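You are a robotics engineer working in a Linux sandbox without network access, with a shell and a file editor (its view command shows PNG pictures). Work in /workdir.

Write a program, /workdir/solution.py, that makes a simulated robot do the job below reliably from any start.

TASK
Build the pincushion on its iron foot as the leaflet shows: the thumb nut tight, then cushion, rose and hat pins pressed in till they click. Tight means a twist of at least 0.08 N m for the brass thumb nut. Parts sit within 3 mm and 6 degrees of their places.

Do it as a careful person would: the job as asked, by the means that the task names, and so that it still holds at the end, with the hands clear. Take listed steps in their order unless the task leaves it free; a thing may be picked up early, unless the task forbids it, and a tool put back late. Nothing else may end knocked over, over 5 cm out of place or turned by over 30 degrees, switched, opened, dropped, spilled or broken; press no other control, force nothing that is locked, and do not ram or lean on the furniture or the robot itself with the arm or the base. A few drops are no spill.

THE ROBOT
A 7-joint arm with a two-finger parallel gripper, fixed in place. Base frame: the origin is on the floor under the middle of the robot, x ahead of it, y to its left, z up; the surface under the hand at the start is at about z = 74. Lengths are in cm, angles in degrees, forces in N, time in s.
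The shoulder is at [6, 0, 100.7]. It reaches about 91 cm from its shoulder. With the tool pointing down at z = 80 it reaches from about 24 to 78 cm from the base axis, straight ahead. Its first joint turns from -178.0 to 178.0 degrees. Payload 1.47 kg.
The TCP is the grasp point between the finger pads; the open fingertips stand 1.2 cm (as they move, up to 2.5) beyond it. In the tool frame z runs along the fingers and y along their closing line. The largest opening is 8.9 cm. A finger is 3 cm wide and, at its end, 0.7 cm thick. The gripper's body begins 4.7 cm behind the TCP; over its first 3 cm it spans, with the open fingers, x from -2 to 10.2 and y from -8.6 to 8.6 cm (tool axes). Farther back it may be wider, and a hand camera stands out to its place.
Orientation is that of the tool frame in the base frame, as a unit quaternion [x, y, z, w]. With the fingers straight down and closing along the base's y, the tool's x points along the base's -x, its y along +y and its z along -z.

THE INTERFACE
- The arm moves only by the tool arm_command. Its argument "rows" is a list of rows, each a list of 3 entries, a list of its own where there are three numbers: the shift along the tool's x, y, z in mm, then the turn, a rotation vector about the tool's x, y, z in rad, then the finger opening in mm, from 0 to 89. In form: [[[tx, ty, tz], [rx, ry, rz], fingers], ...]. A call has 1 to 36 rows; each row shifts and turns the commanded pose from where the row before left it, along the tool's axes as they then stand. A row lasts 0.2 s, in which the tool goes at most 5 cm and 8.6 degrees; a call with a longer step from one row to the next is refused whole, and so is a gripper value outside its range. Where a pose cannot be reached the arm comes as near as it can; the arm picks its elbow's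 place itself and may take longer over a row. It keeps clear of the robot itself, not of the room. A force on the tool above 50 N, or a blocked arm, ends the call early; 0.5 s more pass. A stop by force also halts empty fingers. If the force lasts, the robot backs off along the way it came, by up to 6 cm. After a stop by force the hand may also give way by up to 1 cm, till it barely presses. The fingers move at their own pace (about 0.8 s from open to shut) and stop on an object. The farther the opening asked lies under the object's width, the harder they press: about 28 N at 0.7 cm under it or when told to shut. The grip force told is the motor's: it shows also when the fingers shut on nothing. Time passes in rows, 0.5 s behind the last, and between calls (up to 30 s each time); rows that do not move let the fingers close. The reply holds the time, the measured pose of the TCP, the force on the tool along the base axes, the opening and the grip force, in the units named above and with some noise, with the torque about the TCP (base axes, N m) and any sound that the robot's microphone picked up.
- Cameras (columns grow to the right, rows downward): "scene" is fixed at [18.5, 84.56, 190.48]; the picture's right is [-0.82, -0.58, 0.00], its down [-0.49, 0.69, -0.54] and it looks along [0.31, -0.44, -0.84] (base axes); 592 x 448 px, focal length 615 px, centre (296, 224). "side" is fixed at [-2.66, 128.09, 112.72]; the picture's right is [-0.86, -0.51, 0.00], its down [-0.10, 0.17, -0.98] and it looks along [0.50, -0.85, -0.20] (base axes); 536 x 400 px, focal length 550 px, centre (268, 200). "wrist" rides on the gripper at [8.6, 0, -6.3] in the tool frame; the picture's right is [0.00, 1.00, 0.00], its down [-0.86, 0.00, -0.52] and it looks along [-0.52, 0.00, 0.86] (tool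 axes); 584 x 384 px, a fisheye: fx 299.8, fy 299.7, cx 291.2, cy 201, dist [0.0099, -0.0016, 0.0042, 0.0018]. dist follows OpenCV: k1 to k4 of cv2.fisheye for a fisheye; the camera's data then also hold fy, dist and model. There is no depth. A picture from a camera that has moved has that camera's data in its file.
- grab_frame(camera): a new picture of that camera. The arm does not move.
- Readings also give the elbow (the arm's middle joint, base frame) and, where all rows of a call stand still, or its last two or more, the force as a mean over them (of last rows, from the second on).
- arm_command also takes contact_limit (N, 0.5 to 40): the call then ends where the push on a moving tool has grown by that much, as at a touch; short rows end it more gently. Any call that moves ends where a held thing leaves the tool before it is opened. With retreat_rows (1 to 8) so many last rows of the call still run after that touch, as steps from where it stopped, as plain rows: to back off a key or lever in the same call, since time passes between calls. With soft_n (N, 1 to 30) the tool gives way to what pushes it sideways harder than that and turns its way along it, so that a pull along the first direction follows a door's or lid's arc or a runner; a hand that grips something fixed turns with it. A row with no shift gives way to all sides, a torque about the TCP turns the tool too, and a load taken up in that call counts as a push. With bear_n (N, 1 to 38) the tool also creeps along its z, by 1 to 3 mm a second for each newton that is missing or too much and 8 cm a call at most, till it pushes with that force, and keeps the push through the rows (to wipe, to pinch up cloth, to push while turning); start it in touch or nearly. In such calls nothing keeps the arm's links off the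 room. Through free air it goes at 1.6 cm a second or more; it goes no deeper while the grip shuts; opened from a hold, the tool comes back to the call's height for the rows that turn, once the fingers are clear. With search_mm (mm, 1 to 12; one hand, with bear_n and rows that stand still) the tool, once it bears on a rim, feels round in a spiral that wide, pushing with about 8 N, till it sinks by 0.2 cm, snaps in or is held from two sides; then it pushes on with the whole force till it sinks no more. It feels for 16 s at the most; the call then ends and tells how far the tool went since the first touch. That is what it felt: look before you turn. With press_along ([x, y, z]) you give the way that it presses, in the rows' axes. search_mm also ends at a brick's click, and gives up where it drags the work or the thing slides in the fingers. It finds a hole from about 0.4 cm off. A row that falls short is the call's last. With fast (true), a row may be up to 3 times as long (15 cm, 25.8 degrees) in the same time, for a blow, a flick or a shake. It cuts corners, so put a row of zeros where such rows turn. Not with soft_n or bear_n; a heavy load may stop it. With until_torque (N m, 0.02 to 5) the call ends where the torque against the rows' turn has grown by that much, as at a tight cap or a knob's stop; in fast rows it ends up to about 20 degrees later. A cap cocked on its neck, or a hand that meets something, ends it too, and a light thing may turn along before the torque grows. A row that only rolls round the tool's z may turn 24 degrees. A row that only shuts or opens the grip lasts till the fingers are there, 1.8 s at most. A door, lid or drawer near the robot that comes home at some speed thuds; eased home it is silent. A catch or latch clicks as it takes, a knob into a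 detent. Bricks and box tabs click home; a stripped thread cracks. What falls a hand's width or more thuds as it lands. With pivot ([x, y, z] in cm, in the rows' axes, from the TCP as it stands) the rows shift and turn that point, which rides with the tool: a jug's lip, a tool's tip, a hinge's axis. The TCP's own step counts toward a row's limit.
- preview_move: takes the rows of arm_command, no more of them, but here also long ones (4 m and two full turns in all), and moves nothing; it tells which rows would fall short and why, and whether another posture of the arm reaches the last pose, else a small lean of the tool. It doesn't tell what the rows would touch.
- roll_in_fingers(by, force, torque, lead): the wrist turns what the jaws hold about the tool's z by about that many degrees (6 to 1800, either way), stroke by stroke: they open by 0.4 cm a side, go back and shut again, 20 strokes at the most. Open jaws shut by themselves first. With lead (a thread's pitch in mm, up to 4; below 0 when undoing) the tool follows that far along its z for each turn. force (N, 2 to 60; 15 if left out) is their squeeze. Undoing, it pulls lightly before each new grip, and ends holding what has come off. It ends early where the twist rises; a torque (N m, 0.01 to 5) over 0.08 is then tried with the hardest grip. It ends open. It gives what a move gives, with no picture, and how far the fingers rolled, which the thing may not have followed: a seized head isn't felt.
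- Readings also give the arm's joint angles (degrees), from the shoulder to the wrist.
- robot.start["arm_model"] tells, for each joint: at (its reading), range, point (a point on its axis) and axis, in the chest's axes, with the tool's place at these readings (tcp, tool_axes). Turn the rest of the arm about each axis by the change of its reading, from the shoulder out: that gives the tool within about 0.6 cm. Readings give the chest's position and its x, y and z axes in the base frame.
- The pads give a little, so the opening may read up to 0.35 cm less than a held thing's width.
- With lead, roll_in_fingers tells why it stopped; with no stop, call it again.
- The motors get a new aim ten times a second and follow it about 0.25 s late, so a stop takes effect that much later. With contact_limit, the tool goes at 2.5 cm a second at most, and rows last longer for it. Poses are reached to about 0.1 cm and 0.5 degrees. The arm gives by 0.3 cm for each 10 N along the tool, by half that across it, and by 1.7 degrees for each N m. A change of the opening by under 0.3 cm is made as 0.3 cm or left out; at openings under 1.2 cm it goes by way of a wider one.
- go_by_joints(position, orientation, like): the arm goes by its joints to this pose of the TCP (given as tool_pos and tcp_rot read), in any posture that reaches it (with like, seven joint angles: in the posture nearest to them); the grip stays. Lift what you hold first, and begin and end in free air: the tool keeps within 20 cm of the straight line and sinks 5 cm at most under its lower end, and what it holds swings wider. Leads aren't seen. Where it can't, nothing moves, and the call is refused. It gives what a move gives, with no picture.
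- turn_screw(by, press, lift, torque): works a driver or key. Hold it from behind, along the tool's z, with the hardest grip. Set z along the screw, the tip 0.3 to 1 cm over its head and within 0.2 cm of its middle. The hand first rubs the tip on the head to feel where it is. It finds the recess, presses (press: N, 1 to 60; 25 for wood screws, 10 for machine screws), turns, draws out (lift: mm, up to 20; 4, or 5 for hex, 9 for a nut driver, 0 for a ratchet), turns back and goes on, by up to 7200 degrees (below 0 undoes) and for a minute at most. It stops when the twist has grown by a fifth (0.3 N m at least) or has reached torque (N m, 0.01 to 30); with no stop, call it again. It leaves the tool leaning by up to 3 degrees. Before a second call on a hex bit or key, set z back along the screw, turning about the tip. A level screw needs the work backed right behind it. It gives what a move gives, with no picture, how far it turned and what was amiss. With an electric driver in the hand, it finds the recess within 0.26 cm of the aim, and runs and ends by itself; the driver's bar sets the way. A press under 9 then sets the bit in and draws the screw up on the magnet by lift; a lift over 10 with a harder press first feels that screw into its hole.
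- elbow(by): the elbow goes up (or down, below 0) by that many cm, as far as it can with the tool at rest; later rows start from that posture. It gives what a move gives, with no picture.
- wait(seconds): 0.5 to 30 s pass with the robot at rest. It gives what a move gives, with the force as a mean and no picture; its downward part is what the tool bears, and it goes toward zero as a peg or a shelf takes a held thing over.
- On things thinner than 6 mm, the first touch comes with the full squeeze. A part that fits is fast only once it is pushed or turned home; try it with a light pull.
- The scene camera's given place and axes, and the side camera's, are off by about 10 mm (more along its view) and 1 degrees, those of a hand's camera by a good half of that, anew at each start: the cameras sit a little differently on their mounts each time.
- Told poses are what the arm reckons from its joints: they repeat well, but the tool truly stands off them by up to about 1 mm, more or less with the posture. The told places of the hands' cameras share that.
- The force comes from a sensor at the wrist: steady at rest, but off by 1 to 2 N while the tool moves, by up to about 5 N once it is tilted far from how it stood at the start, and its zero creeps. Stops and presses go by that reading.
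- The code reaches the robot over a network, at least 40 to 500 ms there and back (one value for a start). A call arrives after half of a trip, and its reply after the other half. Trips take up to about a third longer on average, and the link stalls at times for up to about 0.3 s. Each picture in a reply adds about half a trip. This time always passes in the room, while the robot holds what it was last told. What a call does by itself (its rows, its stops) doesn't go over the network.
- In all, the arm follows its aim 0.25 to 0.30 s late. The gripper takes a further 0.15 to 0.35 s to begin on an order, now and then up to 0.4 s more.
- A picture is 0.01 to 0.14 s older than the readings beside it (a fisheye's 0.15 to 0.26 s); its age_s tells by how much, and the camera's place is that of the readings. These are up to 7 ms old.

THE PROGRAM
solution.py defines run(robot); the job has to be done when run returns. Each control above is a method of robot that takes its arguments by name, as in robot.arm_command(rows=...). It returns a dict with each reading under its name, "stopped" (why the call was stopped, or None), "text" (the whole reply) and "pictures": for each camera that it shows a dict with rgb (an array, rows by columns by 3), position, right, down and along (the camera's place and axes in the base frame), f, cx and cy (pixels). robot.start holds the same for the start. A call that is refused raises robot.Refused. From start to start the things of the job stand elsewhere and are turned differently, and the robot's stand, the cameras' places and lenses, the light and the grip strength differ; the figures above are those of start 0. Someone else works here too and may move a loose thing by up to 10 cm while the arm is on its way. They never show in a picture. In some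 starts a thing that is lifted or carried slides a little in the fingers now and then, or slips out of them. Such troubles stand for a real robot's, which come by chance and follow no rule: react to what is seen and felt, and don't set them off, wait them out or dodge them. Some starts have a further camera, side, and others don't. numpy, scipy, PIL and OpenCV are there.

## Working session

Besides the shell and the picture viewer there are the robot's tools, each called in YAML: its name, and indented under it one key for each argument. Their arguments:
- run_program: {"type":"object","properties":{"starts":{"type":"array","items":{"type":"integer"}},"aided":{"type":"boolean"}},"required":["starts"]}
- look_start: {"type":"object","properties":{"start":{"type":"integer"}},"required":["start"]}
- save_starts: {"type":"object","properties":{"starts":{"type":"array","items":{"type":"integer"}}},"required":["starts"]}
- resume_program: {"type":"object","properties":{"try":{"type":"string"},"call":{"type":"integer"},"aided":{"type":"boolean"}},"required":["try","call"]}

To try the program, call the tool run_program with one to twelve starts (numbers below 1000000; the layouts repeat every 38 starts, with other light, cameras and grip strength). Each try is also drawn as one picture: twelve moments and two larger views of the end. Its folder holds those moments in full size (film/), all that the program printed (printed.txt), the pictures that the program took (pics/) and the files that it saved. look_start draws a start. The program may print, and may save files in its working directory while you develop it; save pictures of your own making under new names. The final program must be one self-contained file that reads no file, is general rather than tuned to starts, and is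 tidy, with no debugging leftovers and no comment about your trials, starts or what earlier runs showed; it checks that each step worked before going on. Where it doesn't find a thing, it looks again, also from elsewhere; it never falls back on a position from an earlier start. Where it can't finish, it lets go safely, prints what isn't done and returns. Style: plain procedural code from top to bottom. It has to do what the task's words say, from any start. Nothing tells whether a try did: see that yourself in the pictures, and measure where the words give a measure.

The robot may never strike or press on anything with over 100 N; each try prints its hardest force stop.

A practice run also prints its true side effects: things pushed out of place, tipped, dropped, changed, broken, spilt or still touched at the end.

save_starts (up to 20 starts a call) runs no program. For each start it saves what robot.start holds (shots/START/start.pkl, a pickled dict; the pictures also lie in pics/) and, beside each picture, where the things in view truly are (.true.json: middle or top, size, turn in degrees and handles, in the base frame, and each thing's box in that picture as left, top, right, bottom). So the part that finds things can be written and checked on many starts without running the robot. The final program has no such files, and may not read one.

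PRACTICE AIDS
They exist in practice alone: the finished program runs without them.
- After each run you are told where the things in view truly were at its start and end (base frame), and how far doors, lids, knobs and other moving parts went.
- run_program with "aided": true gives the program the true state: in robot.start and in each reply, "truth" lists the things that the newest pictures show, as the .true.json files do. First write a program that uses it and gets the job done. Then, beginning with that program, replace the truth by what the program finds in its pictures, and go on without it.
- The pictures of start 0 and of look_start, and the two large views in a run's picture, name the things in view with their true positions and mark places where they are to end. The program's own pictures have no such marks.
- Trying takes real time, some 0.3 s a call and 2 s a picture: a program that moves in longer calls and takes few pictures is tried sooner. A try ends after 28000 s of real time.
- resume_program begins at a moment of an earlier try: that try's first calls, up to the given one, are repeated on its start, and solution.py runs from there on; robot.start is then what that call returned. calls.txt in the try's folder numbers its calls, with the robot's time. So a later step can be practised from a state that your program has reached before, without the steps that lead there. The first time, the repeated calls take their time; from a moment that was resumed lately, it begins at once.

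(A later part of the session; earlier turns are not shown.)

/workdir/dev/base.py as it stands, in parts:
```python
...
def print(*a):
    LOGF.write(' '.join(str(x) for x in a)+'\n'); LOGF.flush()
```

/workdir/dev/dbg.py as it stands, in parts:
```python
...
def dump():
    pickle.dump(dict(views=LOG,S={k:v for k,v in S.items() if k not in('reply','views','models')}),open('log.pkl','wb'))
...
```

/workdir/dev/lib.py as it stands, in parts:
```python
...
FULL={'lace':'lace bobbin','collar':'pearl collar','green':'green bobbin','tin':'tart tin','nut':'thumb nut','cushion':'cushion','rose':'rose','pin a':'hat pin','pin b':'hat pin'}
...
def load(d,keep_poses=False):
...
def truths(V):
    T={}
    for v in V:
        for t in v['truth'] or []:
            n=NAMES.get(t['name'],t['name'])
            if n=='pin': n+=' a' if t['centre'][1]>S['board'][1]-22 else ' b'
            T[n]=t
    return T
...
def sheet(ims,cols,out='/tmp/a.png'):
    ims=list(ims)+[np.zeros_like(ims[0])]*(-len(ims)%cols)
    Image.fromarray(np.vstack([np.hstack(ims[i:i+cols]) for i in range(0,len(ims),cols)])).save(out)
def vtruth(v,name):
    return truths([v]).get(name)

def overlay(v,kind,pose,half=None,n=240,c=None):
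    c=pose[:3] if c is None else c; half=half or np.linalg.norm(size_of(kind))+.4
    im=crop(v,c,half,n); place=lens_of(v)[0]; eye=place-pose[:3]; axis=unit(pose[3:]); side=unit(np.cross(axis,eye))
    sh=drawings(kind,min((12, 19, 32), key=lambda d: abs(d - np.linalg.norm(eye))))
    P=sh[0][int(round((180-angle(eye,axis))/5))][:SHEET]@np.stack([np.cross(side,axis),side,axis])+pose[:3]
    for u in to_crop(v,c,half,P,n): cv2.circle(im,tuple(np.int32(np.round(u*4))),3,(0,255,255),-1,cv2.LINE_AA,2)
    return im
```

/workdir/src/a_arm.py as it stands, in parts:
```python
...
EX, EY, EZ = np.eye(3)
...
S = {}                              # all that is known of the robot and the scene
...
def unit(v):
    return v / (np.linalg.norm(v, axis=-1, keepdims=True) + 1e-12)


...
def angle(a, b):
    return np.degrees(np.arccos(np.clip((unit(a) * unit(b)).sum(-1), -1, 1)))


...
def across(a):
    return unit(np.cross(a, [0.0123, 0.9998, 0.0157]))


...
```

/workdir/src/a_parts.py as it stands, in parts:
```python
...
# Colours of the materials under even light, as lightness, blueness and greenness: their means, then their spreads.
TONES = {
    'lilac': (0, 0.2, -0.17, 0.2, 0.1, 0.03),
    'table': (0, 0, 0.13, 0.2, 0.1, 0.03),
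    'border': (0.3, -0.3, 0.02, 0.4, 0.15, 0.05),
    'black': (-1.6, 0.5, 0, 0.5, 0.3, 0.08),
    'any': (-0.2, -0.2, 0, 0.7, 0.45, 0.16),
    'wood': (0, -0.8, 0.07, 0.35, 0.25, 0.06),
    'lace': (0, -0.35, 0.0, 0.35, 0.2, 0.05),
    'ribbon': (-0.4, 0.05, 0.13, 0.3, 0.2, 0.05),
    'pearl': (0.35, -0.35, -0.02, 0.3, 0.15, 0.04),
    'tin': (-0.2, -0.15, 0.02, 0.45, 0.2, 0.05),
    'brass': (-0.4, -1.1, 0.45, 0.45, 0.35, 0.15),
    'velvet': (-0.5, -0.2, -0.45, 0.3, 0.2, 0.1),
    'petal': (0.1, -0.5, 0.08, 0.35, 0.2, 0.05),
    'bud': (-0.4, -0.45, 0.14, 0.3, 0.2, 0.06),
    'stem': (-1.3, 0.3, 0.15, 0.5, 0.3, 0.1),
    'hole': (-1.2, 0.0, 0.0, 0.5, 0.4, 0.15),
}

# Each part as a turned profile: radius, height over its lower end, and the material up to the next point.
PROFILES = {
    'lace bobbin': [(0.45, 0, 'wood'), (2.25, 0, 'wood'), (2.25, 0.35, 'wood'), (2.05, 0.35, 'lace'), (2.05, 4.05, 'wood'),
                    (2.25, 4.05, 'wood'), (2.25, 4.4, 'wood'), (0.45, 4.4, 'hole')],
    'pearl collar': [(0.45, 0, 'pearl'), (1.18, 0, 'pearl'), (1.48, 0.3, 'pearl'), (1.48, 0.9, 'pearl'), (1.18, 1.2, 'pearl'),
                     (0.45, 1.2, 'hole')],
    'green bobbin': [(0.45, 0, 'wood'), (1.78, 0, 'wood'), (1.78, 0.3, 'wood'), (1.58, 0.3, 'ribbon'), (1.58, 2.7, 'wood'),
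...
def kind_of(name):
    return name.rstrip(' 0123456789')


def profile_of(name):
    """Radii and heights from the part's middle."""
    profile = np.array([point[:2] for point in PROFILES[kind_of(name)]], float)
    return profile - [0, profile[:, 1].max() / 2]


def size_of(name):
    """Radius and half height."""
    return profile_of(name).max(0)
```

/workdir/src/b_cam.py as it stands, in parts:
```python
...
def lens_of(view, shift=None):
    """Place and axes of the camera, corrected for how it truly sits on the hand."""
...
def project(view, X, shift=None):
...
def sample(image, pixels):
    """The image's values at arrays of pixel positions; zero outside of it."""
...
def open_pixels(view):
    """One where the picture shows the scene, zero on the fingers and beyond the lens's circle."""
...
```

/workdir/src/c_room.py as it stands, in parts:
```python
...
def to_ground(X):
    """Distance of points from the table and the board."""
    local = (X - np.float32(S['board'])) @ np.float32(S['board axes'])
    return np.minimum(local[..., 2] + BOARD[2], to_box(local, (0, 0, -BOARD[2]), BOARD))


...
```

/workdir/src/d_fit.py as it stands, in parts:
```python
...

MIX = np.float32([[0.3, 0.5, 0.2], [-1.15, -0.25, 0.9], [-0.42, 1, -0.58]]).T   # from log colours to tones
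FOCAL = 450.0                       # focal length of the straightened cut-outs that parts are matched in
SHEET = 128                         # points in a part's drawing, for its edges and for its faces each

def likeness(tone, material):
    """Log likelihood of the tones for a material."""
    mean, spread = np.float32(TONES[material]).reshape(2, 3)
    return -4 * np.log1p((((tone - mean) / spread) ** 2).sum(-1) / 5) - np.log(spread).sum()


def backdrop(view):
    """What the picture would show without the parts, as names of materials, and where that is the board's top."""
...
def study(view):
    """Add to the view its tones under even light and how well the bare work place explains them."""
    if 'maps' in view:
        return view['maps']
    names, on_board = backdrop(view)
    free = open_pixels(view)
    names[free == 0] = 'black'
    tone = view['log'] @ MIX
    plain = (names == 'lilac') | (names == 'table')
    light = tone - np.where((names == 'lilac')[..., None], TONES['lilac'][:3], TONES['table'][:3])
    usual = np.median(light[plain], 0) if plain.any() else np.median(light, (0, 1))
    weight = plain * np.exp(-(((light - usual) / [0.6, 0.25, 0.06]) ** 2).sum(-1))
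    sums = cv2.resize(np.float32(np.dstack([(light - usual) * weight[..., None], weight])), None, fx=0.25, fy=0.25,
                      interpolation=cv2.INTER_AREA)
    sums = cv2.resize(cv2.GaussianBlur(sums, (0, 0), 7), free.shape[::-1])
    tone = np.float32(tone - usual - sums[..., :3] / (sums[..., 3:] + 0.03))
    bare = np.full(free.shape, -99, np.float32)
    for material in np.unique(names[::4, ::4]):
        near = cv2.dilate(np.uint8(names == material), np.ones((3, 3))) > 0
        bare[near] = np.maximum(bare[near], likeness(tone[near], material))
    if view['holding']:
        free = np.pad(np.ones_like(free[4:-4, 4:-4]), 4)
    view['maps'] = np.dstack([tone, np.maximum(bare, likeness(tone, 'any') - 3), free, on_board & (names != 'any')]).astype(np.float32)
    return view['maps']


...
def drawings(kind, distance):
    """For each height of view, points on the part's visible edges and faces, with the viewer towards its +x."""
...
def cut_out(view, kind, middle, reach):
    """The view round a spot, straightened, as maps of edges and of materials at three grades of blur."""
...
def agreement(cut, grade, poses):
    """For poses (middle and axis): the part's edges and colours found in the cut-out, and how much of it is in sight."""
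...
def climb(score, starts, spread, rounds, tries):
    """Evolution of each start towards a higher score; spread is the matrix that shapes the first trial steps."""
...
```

```bash
cd /workdir; python3 - <<'E'
s=open('/workdir/src/a_parts.py').read()
s=s.replace("'lilac': (0, 0.2, -0.17,","'lilac': (0, 0.08, -0.13,").replace("'table': (0, 0, 0.13,","'table': (0.04, 0, 0.07,")
open('/workdir/src/a_parts.py','w').write(s)
E
cat > dev/tones.py <<'E'
exec(open('/workdir/dev/lib.py').read())
from collections import defaultdict
D=defaultdict(list)
for d in sorted(glob.glob('runs/013_*')):
    V=load(d)
    for v in V:
        maps=study(v); names,_=backdrop(v); fr=open_pixels(v)
        for k in ('lilac','table','border','any'):
            x=maps[...,:3][(names==k)&(fr>0)]; D[k].append(x[::37])
        m=cv2.erode(np.uint8(fr==0),np.ones((19,19)))[200:370,100:480]; D['black'].append(maps[200:370,100:480,:3][m>0][::37])
        for n,t in truths([v]).items():
            if n not in FULL or t['tilt']>2 or (v['tag']!=n): continue
            kind=FULL[n]; c=np.array(t['centre']); eye=lens_of(v)[0]-c; side=unit(np.cross(EZ,eye))
            sh=drawings(kind,19); k=int(round((180-angle(eye,EZ))/5))
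            P=sh[0][k][2*SHEET:]@np.stack([np.cross(side,EZ),side,EZ])+c
            x=sample(maps[...,:3].copy(),project(v,P)); ok=sample(fr,project(v,P))>.99
            for i,mat in enumerate(sorted({p[2] for p in PROFILES[kind]})):
                D[mat+' '+n].append(x[ok&(sh[1][k]==i)])
for k in sorted(D):
    x=np.vstack(D[k])
    if len(x)<20: continue
    med=np.median(x,0); print(f'{k:16s}',len(x),med,1.48*np.median(abs(x-med),0),'sd',x.std(0),'cor',np.corrcoef(x.T)[[0,0,1],[1,2,2]])
E
python3 dev/tones.py
```

```text
any              726881 [-0.01 -0.06  0.01] [0.46 0.26 0.04] sd [0.46 0.22 0.07] cor [-0.63 -0.06 -0.18]
any cushion      54 [-0.73 -0.27  0.08] [0.42 0.13 0.14] sd [0.43 0.16 0.13] cor [-0.66 -0.27 -0.44]
black            136708 [-1.35  0.59  0.01] [0.2  0.1  0.04] sd [0.35 0.17 0.04] cor [-0.92 -0.11 -0.09]
border           89553 [ 0.26 -0.2   0.01] [0.18 0.12 0.03] sd [0.3  0.15 0.06] cor [-0.72 -0.07 -0.11]
brass nut        3240 [-0.45 -0.69  0.26] [0.29 0.32 0.11] sd [0.37 0.33 0.13] cor [-0.48  0.18 -0.93]
brass pin a      584 [-0.37 -0.46  0.14] [0.21 0.21 0.1 ] sd [0.2  0.21 0.1 ] cor [-0.08 -0.19 -0.95]
bud rose         684 [-0.41 -0.25  0.12] [0.23 0.08 0.04] sd [0.21 0.08 0.03] cor [-0.27 -0.76 -0.34]
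hole collar      498 [-0.67  0.09 -0.03] [0.53 0.28 0.03] sd [0.49 0.23 0.03] cor [-0.93  0.34 -0.62]
hole green       188 [-1.11 -0.13  0.12] [0.76 0.35 0.05] sd [0.66 0.4  0.04] cor [-0.87 -0.53  0.27]
hole lace        151 [-1.15 -0.09  0.09] [0.63 0.32 0.05] sd [0.57 0.31 0.05] cor [-0.85  0.21 -0.64]
hole nut         344 [-1.63 -0.35  0.25] [0.8  0.49 0.12] sd [0.67 0.42 0.15] cor [-0.86  0.72 -0.87]
lace lace        1603 [-0.25 -0.11  0.02] [0.23 0.14 0.03] sd [0.23 0.13 0.03] cor [-0.53 -0.21 -0.55]
lilac            1011151 [ 0.01  0.08 -0.13] [0.05 0.02 0.01] sd [0.17 0.12 0.05] cor [-0.18 -0.11 -0.57]
pearl collar     5134 [ 0.29 -0.31 -0.02] [0.17 0.08 0.02] sd [0.25 0.14 0.03] cor [-0.85  0.44 -0.8 ]
pearl pin a      4396 [ 0.01 -0.16 -0.03] [0.2  0.09 0.02] sd [0.19 0.09 0.03] cor [-0.73 -0.   -0.57]
petal rose       3917 [ 0.05 -0.27  0.06] [0.23 0.1  0.03] sd [0.27 0.13 0.04] cor [-0.61 -0.36 -0.37]
ribbon green     1052 [-0.6   0.21  0.07] [0.17 0.18 0.03] sd [0.16 0.21 0.03] cor [-0.62 -0.21 -0.02]
table            910237 [0.04 0.   0.07] [0.03 0.02 0.01] sd [0.13 0.08 0.04] cor [-0.29  0.17  0.08]
tin pin a        1164 [-0.38 -0.02 -0.05] [0.17 0.33 0.12] sd [0.17 0.28 0.1 ] cor [-0.03 -0.17 -0.97]
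tin tin          6144 [-0.12 -0.1   0.01] [0.33 0.11 0.03] sd [0.38 0.14 0.04] cor [-0.84 -0.19 -0.29]
velvet cushion   3859 [-0.39 -0.19 -0.26] [0.18 0.08 0.05] sd [0.21 0.11 0.08] cor [-0.45 -0.2   0.18]
wood cushion     180 [-0.8   0.07 -0.05] [0.19 0.11 0.08] sd [0.21 0.12 0.07] cor [ 0.01 -0.25 -0.73]
wood green       2856 [-0.06 -0.52  0.08] [0.19 0.1  0.02] sd [0.26 0.21 0.05] cor [-0.71  0.19 -0.73]
wood lace        3366 [-0.04 -0.52  0.09] [0.17 0.09 0.03] sd [0.25 0.18 0.04] cor [-0.65  0.17 -0.78]
```

```bash
cd /workdir; sed -i 's/\[-1.15, -0.25, 0.9\]/[-1, -0.15, 1]/' src/d_fit.py; sed -i "s/'table': (0.04, 0, 0.07,/'table': (0.04, 0.02, 0.07,/" src/a_parts.py; python3 dev/tones.py
```

```text
any              726881 [-0.01 -0.07  0.01] [0.47 0.11 0.04] sd [0.46 0.17 0.07] cor [ 0.13 -0.07 -0.3 ]
any cushion      54 [-0.73 -0.56  0.08] [0.41 0.11 0.14] sd [0.43 0.14 0.13] cor [ 0.32 -0.28 -0.88]
black            136708 [-1.35  0.11  0.01] [0.2  0.05 0.04] sd [0.35 0.07 0.04] cor [-0.43 -0.11 -0.4 ]
border           89553 [ 0.26 -0.12  0.01] [0.18 0.06 0.03] sd [0.3  0.1  0.06] cor [-0.02 -0.06 -0.26]
brass nut        3240 [-0.44 -0.84  0.26] [0.29 0.24 0.11] sd [0.37 0.3  0.13] cor [-0.11  0.18 -0.98]
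brass pin a      584 [-0.36 -0.61  0.14] [0.21 0.2  0.1 ] sd [0.2  0.22 0.1 ] cor [ 0.24 -0.19 -0.99]
bud rose         684 [-0.4  -0.4   0.12] [0.23 0.11 0.04] sd [0.21 0.1  0.03] cor [ 0.56 -0.76 -0.9 ]
hole collar      498 [-0.66 -0.12 -0.03] [0.53 0.1  0.03] sd [0.49 0.1  0.03] cor [-0.42  0.34 -0.88]
hole green       188 [-1.11 -0.47  0.12] [0.76 0.15 0.05] sd [0.66 0.22 0.04] cor [-0.49 -0.54 -0.09]
hole lace        151 [-1.14 -0.46  0.09] [0.63 0.15 0.05] sd [0.57 0.17 0.05] cor [-0.34  0.21 -0.89]
hole nut         344 [-1.61 -0.85  0.25] [0.8  0.22 0.12] sd [0.67 0.25 0.15] cor [-0.53  0.72 -0.81]
lace lace        1603 [-0.23 -0.2   0.02] [0.23 0.09 0.03] sd [0.23 0.11 0.03] cor [ 0.11 -0.23 -0.81]
lilac            1011151 [ 0.01  0.08 -0.13] [0.05 0.02 0.01] sd [0.17 0.13 0.05] cor [ 0.31 -0.11 -0.62]
pearl collar     5134 [ 0.3  -0.19 -0.02] [0.17 0.05 0.02] sd [0.25 0.08 0.03] cor [-0.38  0.44 -0.91]
pearl pin a      4396 [ 0.01 -0.17 -0.03] [0.2  0.05 0.02] sd [0.19 0.06 0.03] cor [ 0.03  0.   -0.83]
petal rose       3917 [ 0.06 -0.26  0.06] [0.23 0.09 0.03] sd [0.27 0.11 0.04] cor [ 0.15 -0.36 -0.79]
ribbon green     1052 [-0.59 -0.01  0.07] [0.17 0.13 0.03] sd [0.17 0.18 0.03] cor [-0.4  -0.2  -0.09]
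table            910237 [0.04 0.02 0.07] [0.03 0.01 0.01] sd [0.12 0.08 0.04] cor [0.31 0.17 0.14]
tin pin a        1164 [-0.38 -0.16 -0.05] [0.17 0.37 0.12] sd [0.17 0.28 0.1 ] cor [ 0.18 -0.17 -0.99]
tin tin          6144 [-0.1  -0.13  0.01] [0.33 0.07 0.03] sd [0.38 0.08 0.04] cor [ 0.15 -0.2  -0.88]
velvet cushion   3859 [-0.38 -0.31 -0.26] [0.17 0.07 0.05] sd [0.2  0.1  0.08] cor [ 0.24 -0.21  0.01]
wood cushion     180 [-0.78 -0.23 -0.05] [0.18 0.14 0.08] sd [0.2  0.14 0.07] cor [ 0.52 -0.26 -0.75]
wood green       2856 [-0.04 -0.53  0.08] [0.19 0.09 0.02] sd [0.26 0.16 0.05] cor [-0.37  0.2  -0.85]
wood lace        3366 [-0.03 -0.52  0.09] [0.16 0.1  0.03] sd [0.24 0.14 0.04] cor [-0.2   0.16 -0.9 ]
```

```bash
cd /workdir; sed -i 's/\[-0.42, 1, -0.58\]/[-0.72, 1, -0.28]/' src/d_fit.py; sed -i "s/'table': (0.04, 0.02, 0.07,/'table': (0.04, 0.02, 0.075,/; s/'lilac': (0, 0.08, -0.13,/'lilac': (0, 0.08, -0.105,/" src/a_parts.py; python3 dev/tones.py
```

```text
any              726881 [-0.01 -0.08 -0.02] [0.47 0.11 0.03] sd [0.46 0.17 0.07] cor [0.13 0.3  0.47]
any cushion      54 [-0.73 -0.57 -0.12] [0.42 0.11 0.11] sd [0.43 0.14 0.1 ] cor [ 0.31 -0.04 -0.73]
black            136708 [-1.35  0.11 -0.02] [0.2  0.05 0.03] sd [0.35 0.07 0.03] cor [-0.43  0.05 -0.02]
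border           89553 [ 0.27 -0.12 -0.02] [0.18 0.06 0.02] sd [0.3  0.1  0.06] cor [-0.01  0.15  0.25]
brass nut        3240 [-0.44 -0.84 -0.01] [0.29 0.24 0.05] sd [0.37 0.3  0.06] cor [-0.11  0.54 -0.74]
brass pin a      584 [-0.36 -0.6  -0.06] [0.21 0.2  0.04] sd [0.2  0.22 0.04] cor [ 0.25  0.18 -0.8 ]
bud rose         684 [-0.4  -0.4  -0.02] [0.23 0.11 0.01] sd [0.21 0.09 0.01] cor [ 0.56 -0.02  0.26]
hole collar      498 [-0.68 -0.11 -0.09] [0.53 0.1  0.03] sd [0.49 0.1  0.02] cor [-0.43  0.83 -0.28]
hole green       188 [-1.1  -0.47 -0.06] [0.77 0.15 0.04] sd [0.66 0.22 0.06] cor [-0.49 -0.47  0.82]
hole lace        151 [-1.14 -0.45 -0.1 ] [0.64 0.14 0.02] sd [0.57 0.17 0.03] cor [-0.34  0.63 -0.12]
hole nut         344 [-1.61 -0.85 -0.08] [0.8  0.22 0.11] sd [0.67 0.25 0.13] cor [-0.53  0.81 -0.53]
lace lace        1603 [-0.22 -0.18 -0.05] [0.22 0.09 0.02] sd [0.22 0.11 0.02] cor [0.14 0.32 0.46]
lilac            1011151 [ 0.01  0.08 -0.1 ] [0.05 0.02 0.01] sd [0.17 0.13 0.05] cor [0.31 0.32 0.18]
pearl collar     5134 [ 0.29 -0.17 -0.07] [0.16 0.05 0.01] sd [0.25 0.08 0.02] cor [-0.38  0.8  -0.29]
pearl pin a      4396 [ 0.02 -0.16 -0.08] [0.19 0.05 0.01] sd [0.19 0.06 0.02] cor [ 0.03  0.52 -0.18]
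petal rose       3917 [ 0.06 -0.26 -0.02] [0.23 0.08 0.01] sd [0.27 0.11 0.02] cor [ 0.15  0.05 -0.06]
ribbon green     1052 [-0.58 -0.    0.05] [0.17 0.13 0.05] sd [0.17 0.18 0.06] cor [-0.4  -0.36  0.87]
table            910237 [0.04 0.02 0.07] [0.03 0.01 0.01] sd [0.13 0.08 0.05] cor [0.31 0.39 0.61]
tin pin a        1164 [-0.38 -0.15 -0.11] [0.17 0.37 0.02] sd [0.17 0.29 0.02] cor [ 0.18  0.25 -0.67]
tin tin          6144 [-0.08 -0.12 -0.04] [0.32 0.08 0.01] sd [0.38 0.08 0.02] cor [ 0.13  0.53 -0.38]
velvet cushion   3859 [-0.39 -0.31 -0.38] [0.17 0.07 0.07] sd [0.2  0.1  0.09] cor [ 0.24 -0.    0.39]
wood cushion     180 [-0.78 -0.23 -0.15] [0.19 0.14 0.04] sd [0.2  0.14 0.05] cor [ 0.52  0.25 -0.11]
wood green       2856 [-0.04 -0.53 -0.08] [0.19 0.09 0.02] sd [0.26 0.16 0.02] cor [-0.37  0.11  0.19]
wood lace        3366 [-0.03 -0.51 -0.08] [0.16 0.1  0.02] sd [0.24 0.14 0.02] cor [-0.21  0.48  0.06]
```

```bash
cd /workdir; python3 - <<'E'
import re
s=open('/workdir/src/a_parts.py').read()
a=s.index("TONES = {"); b=s.index("# Each part as a turned")
s=s[:a]+'''TONES = {
    'lilac': (0, 0.08, -0.105, 0.12, 0.06, 0.02),
    'table': (0.04, 0.02, 0.075, 0.12, 0.06, 0.02),
    'border': (0.25, -0.13, -0.03, 0.2, 0.07, 0.03),
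    'black': (-1.35, 0.1, 0.02, 0.35, 0.1, 0.04),
    'any': (-0.3, -0.2, -0.04, 0.6, 0.3, 0.1),
    'wood': (-0.15, -0.52, -0.08, 0.28, 0.12, 0.03),
    'lace': (-0.2, -0.2, -0.04, 0.28, 0.1, 0.025),
    'ribbon': (-0.5, -0.02, 0.08, 0.22, 0.12, 0.04),
    'pearl': (0.2, -0.17, -0.08, 0.22, 0.06, 0.02),
    'tin': (-0.1, -0.12, -0.04, 0.38, 0.08, 0.02),
    'brass': (-0.45, -0.88, 0.01, 0.35, 0.2, 0.05),
    'velvet': (-0.4, -0.3, -0.37, 0.22, 0.09, 0.07),
    'petal': (0.05, -0.27, -0.02, 0.25, 0.09, 0.02),
    'bud': (-0.4, -0.4, -0.01, 0.25, 0.11, 0.02),
    'stem': (-1.15, -0.05, 0.06, 0.35, 0.15, 0.05),
    'hole': (-1.2, -0.4, -0.05, 0.55, 0.3, 0.07),
}

'''+s[b:]
open('/workdir/src/a_parts.py','w').write(s)
s=open('/workdir/src/d_fit.py').read()
s=s.replace("[-0.72, 1, -0.28]","[-0.73, 0.98, -0.28]")
s=s.replace("bare[near] = np.maximum(bare[near], likeness(tone[near], material))","bare[near] = np.max([bare[near], likeness(tone[near], material),\n                             likeness(tone[near], material, SHADOW) - 1], 0)")
s=s.replace('''def likeness(tone, material):
    """Log likelihood of the tones for a material."""
    mean, spread = np.float32(TONES[material]).reshape(2, 3)''','''def likeness(tone, material, change=0):
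    """Log likelihood of the tones for a material."""
    mean, spread = np.float32(np.add(TONES[material], change)).reshape(2, 3)''')
s=s.replace("FOCAL = 450.0","SHADOW = (-0.38, -0.13, -0.005, 0.1, 0.05, 0.005)                                # what a shadow adds to a tone\nFOCAL = 450.0")
s+='''def sphere(count):
    height = 1 - (np.arange(count) + 0.5) * 2 / count
    bearing = np.arange(count) * np.pi * (3 - np.sqrt(5))
    return np.stack([np.sqrt(1 - height ** 2) * np.cos(bearing), np.sqrt(1 - height ** 2) * np.sin(bearing), height], 1)


def gap_under(kind, poses):
    """How far the part would hover over the table or the board in these poses; below zero it would cut into them."""
    corners, axis = profile_of(kind), unit(poses[:, 3:])
    side = unit(np.cross(axis, EZ + 1e-4 * EX))
    bearing = np.radians(np.arange(0, 360, 22.5))[:, None, None]
    spokes = np.cos(bearing) * side + np.sin(bearing) * np.cross(axis, side)
    points = poses[:, :3] + corners[:, 0, None, None, None] * spokes + corners[:, 1, None, None, None] * axis
    return to_ground(points).min((0, 1))


def fit(name, views, pose, spread, anyhow=False, prior=None):
    """The part's pose near a guess: middle and axis, and the support by edges and by colours; None if out of sight.

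    spread shapes the search steps. With anyhow, every direction of the axis is tried. prior rates poses beforehand.
    """
    kind = kind_of(name)
    wide = np.linalg.norm(spread[:3], axis=1).max()
    cuts = [cut_out(view, kind, pose[:3], np.linalg.norm(size_of(kind)) + 0.4 + 2.5 * wide) for view in views]
    cuts = [cut for cut in cuts if cut]
    if not cuts:
        return None

    def scorer(grade, colour):
        def score(poses):
            found = sum(agreement(cut, grade, poses) for cut in cuts) / len(cuts)
            return found[0] + colour * found[1] + (prior(poses) if prior else 0)
        return score

    starts = np.tile(pose, (3, 1))
    if anyhow:
        axes = np.vstack([[EZ, EZ, -EZ], sphere(36)])
        starts = climb(scorer(0, 1.2), np.c_[np.tile(pose[:3], (len(axes), 1)), axes], spread, 3, 16)[0][:9]
    starts = climb(scorer(0, 1.0), starts, spread * (0.5 if anyhow else 1), 4, 30)[0][:4]
    starts = climb(scorer(1, 0.7), starts, spread * 0.12 / wide, 5, 30)[0][:2]
    starts = climb(scorer(2, 0.5), starts, spread * 0.05 / wide, 9, 40)[0]
    edges, colours, sight = sum(agreement(cut, 2, starts[:1]) for cut in cuts)[:, 0]
    return starts[0], edges / max(sight, 0.5), colours / max(sight, 0.5)


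def steps_of(name, shift, lean):
    """Search steps of this size in place, and of this many cm at the part's rim in its direction."""
    return np.diag([shift] * 3 + [lean / np.linalg.norm(size_of(name))] * 3)


'''
open('/workdir/src/d_fit.py','w').write(s)
E
cat > dev/evalfit.py <<'E'
exec(open('/workdir/dev/lib.py').read())
import time
from multiprocessing import Pool
cv2.setNumThreads(1)
names=sys.argv[2].split(',') if len(sys.argv)>2 else ['lace','collar','green','tin','nut','cushion','rose','pin a']
def job(d):
    V=load(d); out=[]
    for n in names:
        W=[v for v in V if v['tag']==n]; 
        if not W: continue
        t=vtruth(W[-1],n); c=np.array(t['centre']); kind=FULL[n]
        t0=time.time()
        pose,e,col=fit(kind,W,np.r_[c+S['dice'].normal(0,.3,3),EZ],steps_of(kind,.35,.4),True)
        out.append((d,n,pose,c,t['tilt'],e,col,time.time()-t0,gap_under(kind,pose[None])[0],[overlay(v,kind,pose,n=160) for v in W[:2]],S['board'][:2]-np.round(S['board'][:2]*2)/2))
    return out
if __name__=='__main__':
    with Pool(2) as P: R=sum(P.map(job,sorted(glob.glob(sys.argv[1]))),[])
    pickle.dump([r[:9] for r in R],open('/tmp/fits.pkl','wb'))
    ims=[]
    for n in names:
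        X=[r for r in R if r[1]==n]
        E_=np.array([r[2][:3]-r[3] for r in X]); T=np.array([angle(r[2][3:],EZ)-r[4] for r in X])
        print(f'{n:8s} bias',np.median(E_,0),'max',abs(E_).max(0),'tilt',np.round(T,0).astype(int),'edge %.2f/%.2f col %.2f/%.2f t %.1f'%(min(r[5] for r in X),np.median([r[5] for r in X]),min(r[6] for r in X),np.median([r[6] for r in X]),np.mean([r[7] for r in X])),'gap %.2f %.2f'%(min(r[8] for r in X),max(r[8] for r in X)))
        ims+=[r[9][0] for r in X][:12]
    sheet(ims,12)
E
export OMP_NUM_THREADS=1; time python3 dev/evalfit.py 'runs/013_*'
```

```text
lace     bias [ 0.07 -0.03 -0.03] max [0.17 0.1  0.09] tilt [  0   1  -1  65 179 180 179   1 180 179   2 180] edge 0.24/0.32 col 0.69/0.89 t 0.7 gap -0.15 -0.03
collar   bias [ 0.04 -0.02 -0.03] max [0.17 0.12 0.08] tilt [  1   0   1   2 179   1   1   1   1 177   1 179] edge 0.26/0.35 col 0.65/0.77 t 0.6 gap -0.12 0.01
green    bias [ 0.06 -0.02 -0.05] max [0.16 0.16 0.15] tilt [180 137 179 180   2  -1 179   2 179   1 180   0] edge 0.26/0.40 col 0.33/0.89 t 0.7 gap -0.15 -0.04
tin      bias [ 0.06  0.02 -0.04] max [0.15 0.09 0.16] tilt [2 0 0 0 0 0 0 0 0 2 2 0] edge 0.32/0.41 col 0.83/0.92 t 0.7 gap -0.21 -0.00
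nut      bias [ 0.04  0.   -0.08] max [0.14 0.12 0.22] tilt [-2  3  1  1  2  1  2  2 -2 -1  3  5] edge 0.23/0.25 col 0.72/0.80 t 0.7 gap -0.23 -0.05
cushion  bias [ 0.07 -0.03 -0.01] max [0.17 0.14 0.09] tilt [ 2  1  1  1  2  0  1  1  1  3 -1  2] edge 0.27/0.31 col 0.87/0.92 t 0.7 gap -0.14 -0.04
rose     bias [ 0.08  0.01 -0.06] max [0.23 0.23 0.25] tilt [ 14   7   8 -17   5  12   6   9   5   7 -20  13] edge -0.04/0.05 col 0.31/0.86 t 0.7 gap -0.53 0.05
pin a    bias [ 0.05  0.01 -0.09] max [0.13 0.11 0.14] tilt [0 0 0 0 0 0 1 0 0 1 1 0] edge 0.17/0.22 col 0.31/0.37 t 0.7 gap 0.17 0.26
real	0m37.059s
user	1m10.348s
sys	0m1.273s
```

View /tmp/a.png

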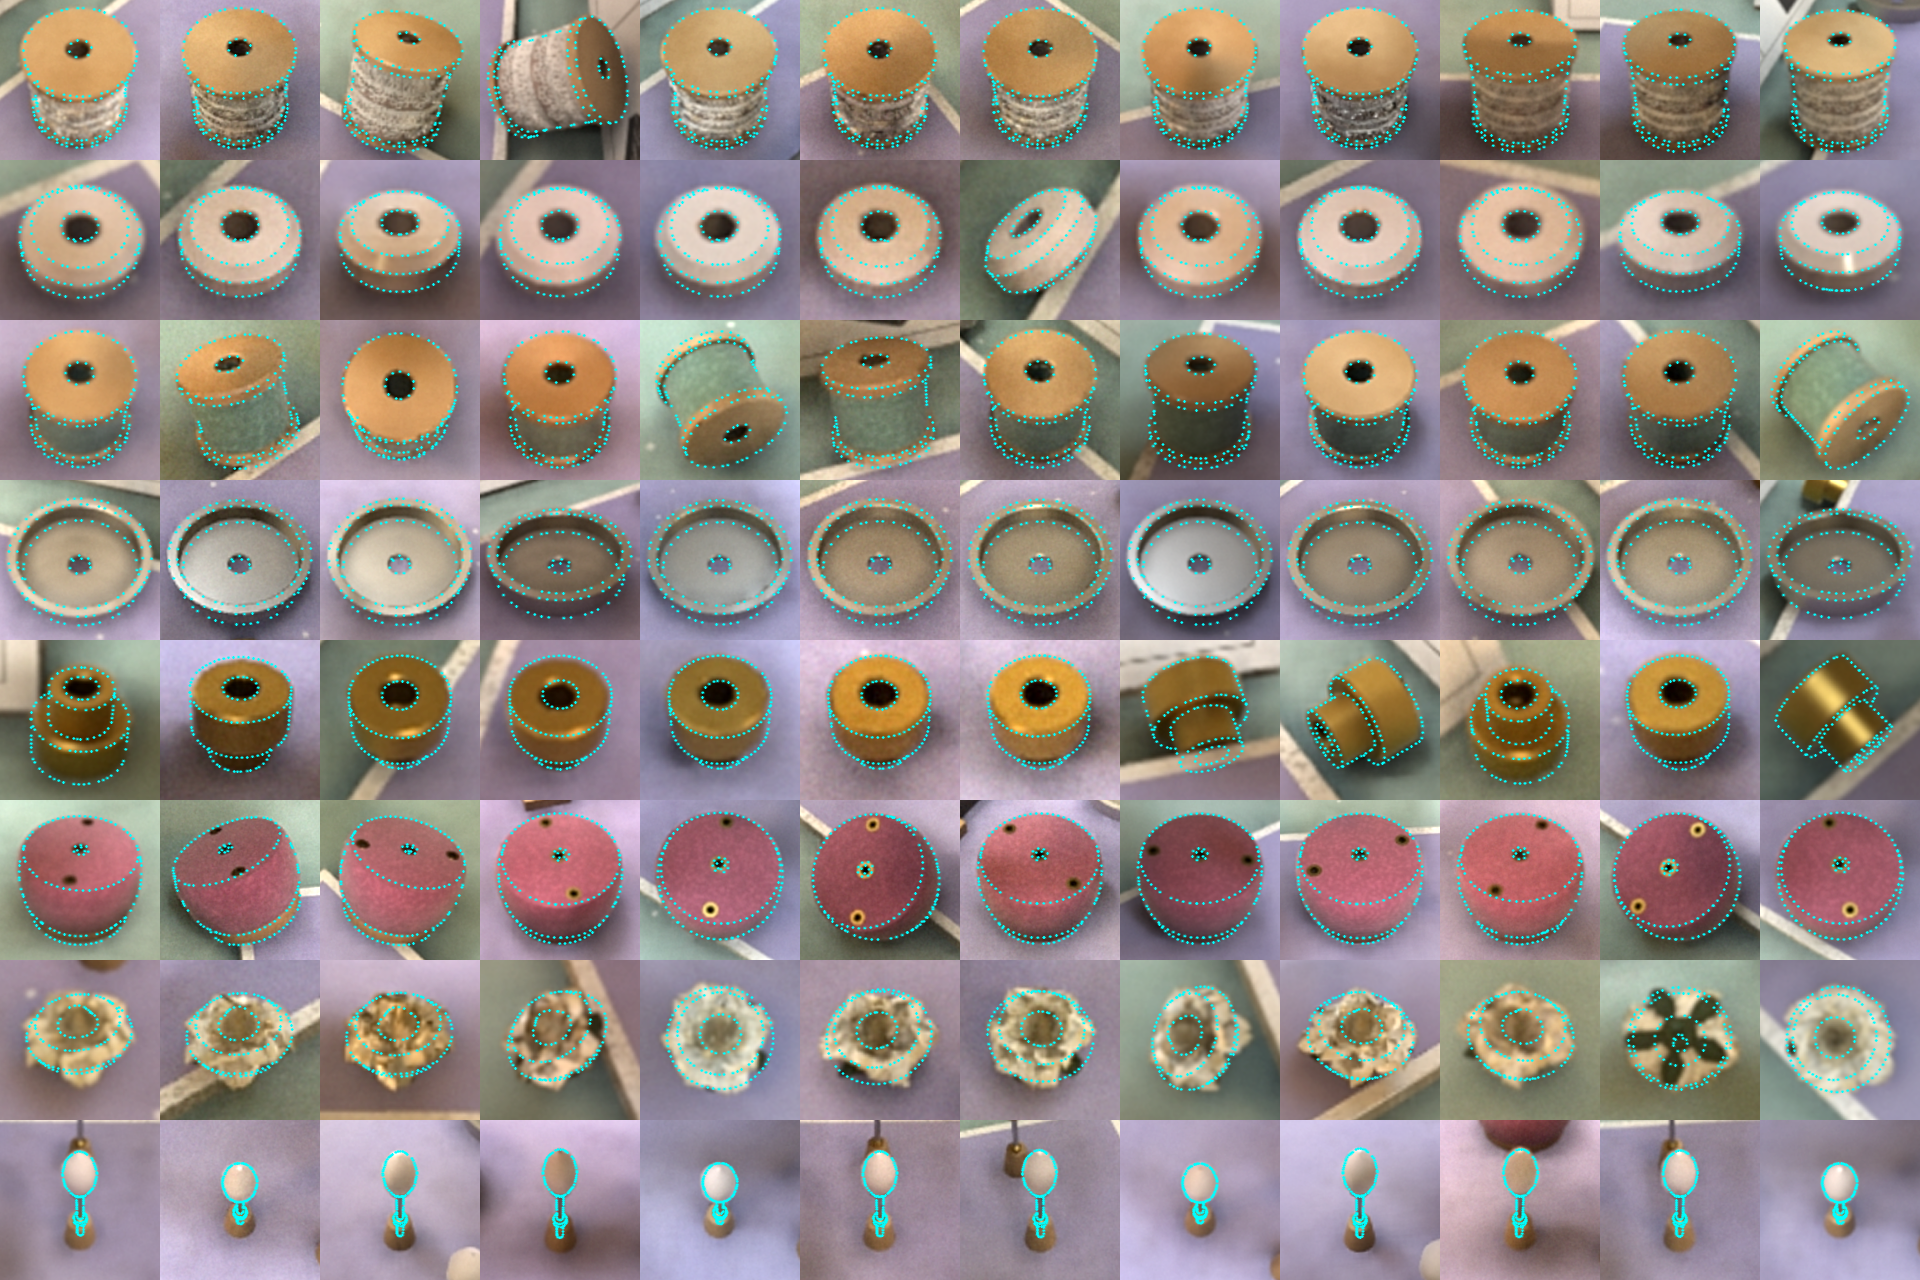

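```bash
cd /workdir; cat > dev/refine.py <<'E'
exec(open('/workdir/dev/lib.py').read())
from multiprocessing import Pool
cv2.setNumThreads(1)
def job(n):
    kind=FULL[n]; items=[]
    for d in ['runs/012_start43','runs/012_start63','runs/013_start42','runs/013_start47','runs/013_start49','runs/013_start58','runs/013_start50','runs/013_start53','runs/013_start41']:
        V=load(d); W=[v for v in V if v['tag']==n]; t=vtruth(W[-1],n); c=np.array(t['centre'])
        pose,e,col=fit(kind,W,np.r_[c,EZ],steps_of(kind,.2,.3),t['tilt']>1)
        if t['tilt']<1: pose[3:]=EZ; pose[2]=(S['board'][2] if t['foot_top_z'][0]>74.5 else S['board'][2]-1.1)+size_of(kind)[1]+(.3 if n=='pin a' else 0)
        items.append([pose,t['tilt']<1,[cut_out(v,kind,pose[:3],np.linalg.norm(size_of(kind))+.6) for v in W],S['board'].copy()])
    H=size_of(kind)[1]; ring=np.radians(np.arange(0,360,4.))
    r,h=np.arange(0.1,size_of(kind)[0]+.25,.02),np.arange(-H-.2,H+.25,.02)
    acc=np.zeros((len(h),len(r))); cnt=0
    for pose,up,cuts,_ in items:
        a=unit(pose[3:]); e1=across(a); e2=np.cross(a,e1)
        sp=np.cos(ring)[:,None]*e1+np.sin(ring)[:,None]*e2; tg=np.cross(a,sp)
        X=pose[:3]+h[:,None,None,None]*a+r[None,:,None,None]*sp
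        for cut in cuts:
            if not cut: continue
            def pr(X):
                Y=np.float32((X-cut['place'])@cut['axes']); return Y[...,:2]/Y[...,2:]*FOCAL+cut['n']
            u=pr(X); dd=pr(X+.01*tg)-u; dx,dy=dd[...,0],dd[...,1]
            m=sample(cut['grades'][2][0],u); acc+=np.clip((m[...,0]*(dy*dy-dx*dx)-2*m[...,1]*dx*dy)/(dx*dx+dy*dy+1e-9),-.2,1).mean(-1); cnt+=1
    acc/=cnt
    pk=(acc==cv2.dilate(acc,np.ones((7,7))))&(acc>.12)
    print(n,[(round(r[j],2),round(h[i]+H,2),round(acc[i,j],2)) for i,j in zip(*np.nonzero(pk))].__repr__().replace('np.float64','').replace('((','(').replace('), (',', ').replace('))',')'))
    im=cv2.applyColorMap(np.uint8(np.clip(acc/acc.max(),0,1)*255),cv2.COLORMAP_VIRIDIS)[::-1,:,::-1]; im=cv2.resize(im,None,fx=2,fy=2)
    P=profile_of(kind); cv2.polylines(im,[np.int32(np.c_[(P[:,0]-.1)*100,(h[-1]-P[:,1])*100])],True,(255,0,0),1)
    out=np.zeros((660,320,3),np.uint8); out[:im.shape[0],:im.shape[1]]=im[:660,:320]; return out
if __name__=='__main__':
    with Pool(2) as P: sheet(P.map(job,['lace','collar','green','tin','nut','cushion','pin a']),7)
E
export OMP_NUM_THREADS=1; time python3 dev/refine.py
```

```text
lace [(0.38, 0.0, 0.13), 2.26, 0.02, 0.35), 2.34, 0.38, 0.28), 2.14, 0.54, 0.21), 1.62, 0.94, 0.12), 1.9, 1.08, 0.12), 2.2, 1.3, 0.17), 2.18, 1.58, 0.16), 2.18, 1.98, 0.16), 2.14, 2.22, 0.18), 2.14, 3.22, 0.16), 2.3, 4.3, 0.51), 0.4, 4.34, 0.52), 0.18, 4.58, 0.15)]
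tin [(2.6, -0.2, 0.26), 3.0, -0.14, 0.3), 2.36, -0.02, 0.28), 2.76, 0.12, 0.41), 0.48, 0.26, 0.62), 2.16, 0.26, 0.25), 2.54, 0.38, 0.49), 3.18, 0.46, 0.27), 0.12, 0.74, 0.15), 2.8, 0.84, 0.41), 2.56, 1.12, 0.6), 2.96, 1.18, 0.64), 1.2, 1.38, 0.13), 2.74, 1.44, 0.35)]
cushion [(2.48, 0.08, 0.23), 2.82, 1.22, 0.25), 2.92, 2.4, 0.22), 2.68, 2.78, 0.12), 2.66, 3.72, 0.55), 0.32, 3.74, 0.3), 0.16, 3.82, 0.42)]
collar [(1.48, -0.2, 0.15), 0.42, -0.02, 0.19), 1.3, 0.0, 0.2), 1.72, 0.1, 0.19), 1.12, 0.2, 0.14), 1.5, 0.28, 0.27), 1.02, 0.36, 0.12), 0.88, 0.66, 0.12), 0.12, 0.74, 0.13), 1.52, 0.88, 0.66), 0.4, 1.12, 0.62), 1.22, 1.22, 0.44)]
green [(1.8, 0.08, 0.36), 1.6, 0.42, 0.31), 1.8, 2.88, 0.55), 0.4, 2.94, 0.51)]
nut [(1.22, -0.04, 0.13), 0.78, 0.0, 0.27), 0.98, 0.3, 0.2), 1.18, 0.9, 0.31), 0.78, 1.54, 0.18), 1.18, 1.98, 0.54), 0.36, 2.02, 0.55), 0.12, 2.34, 0.12)]
pin a [(0.8, -0.2, 0.46), 0.14, 0.48, 0.13), 0.1, 0.84, 0.15), 0.52, 1.1, 0.38), 0.32, 1.24, 0.47), 0.18, 1.62, 0.13), 0.14, 3.1, 0.15), 0.16, 3.44, 0.14), 0.42, 3.66, 0.21), 0.66, 4.28, 0.23), 0.68, 5.1, 0.25), 0.44, 5.66, 0.23), 0.12, 6.0, 0.19)]
real	0m44.238s
user	1m21.898s
sys	0m3.989s
```

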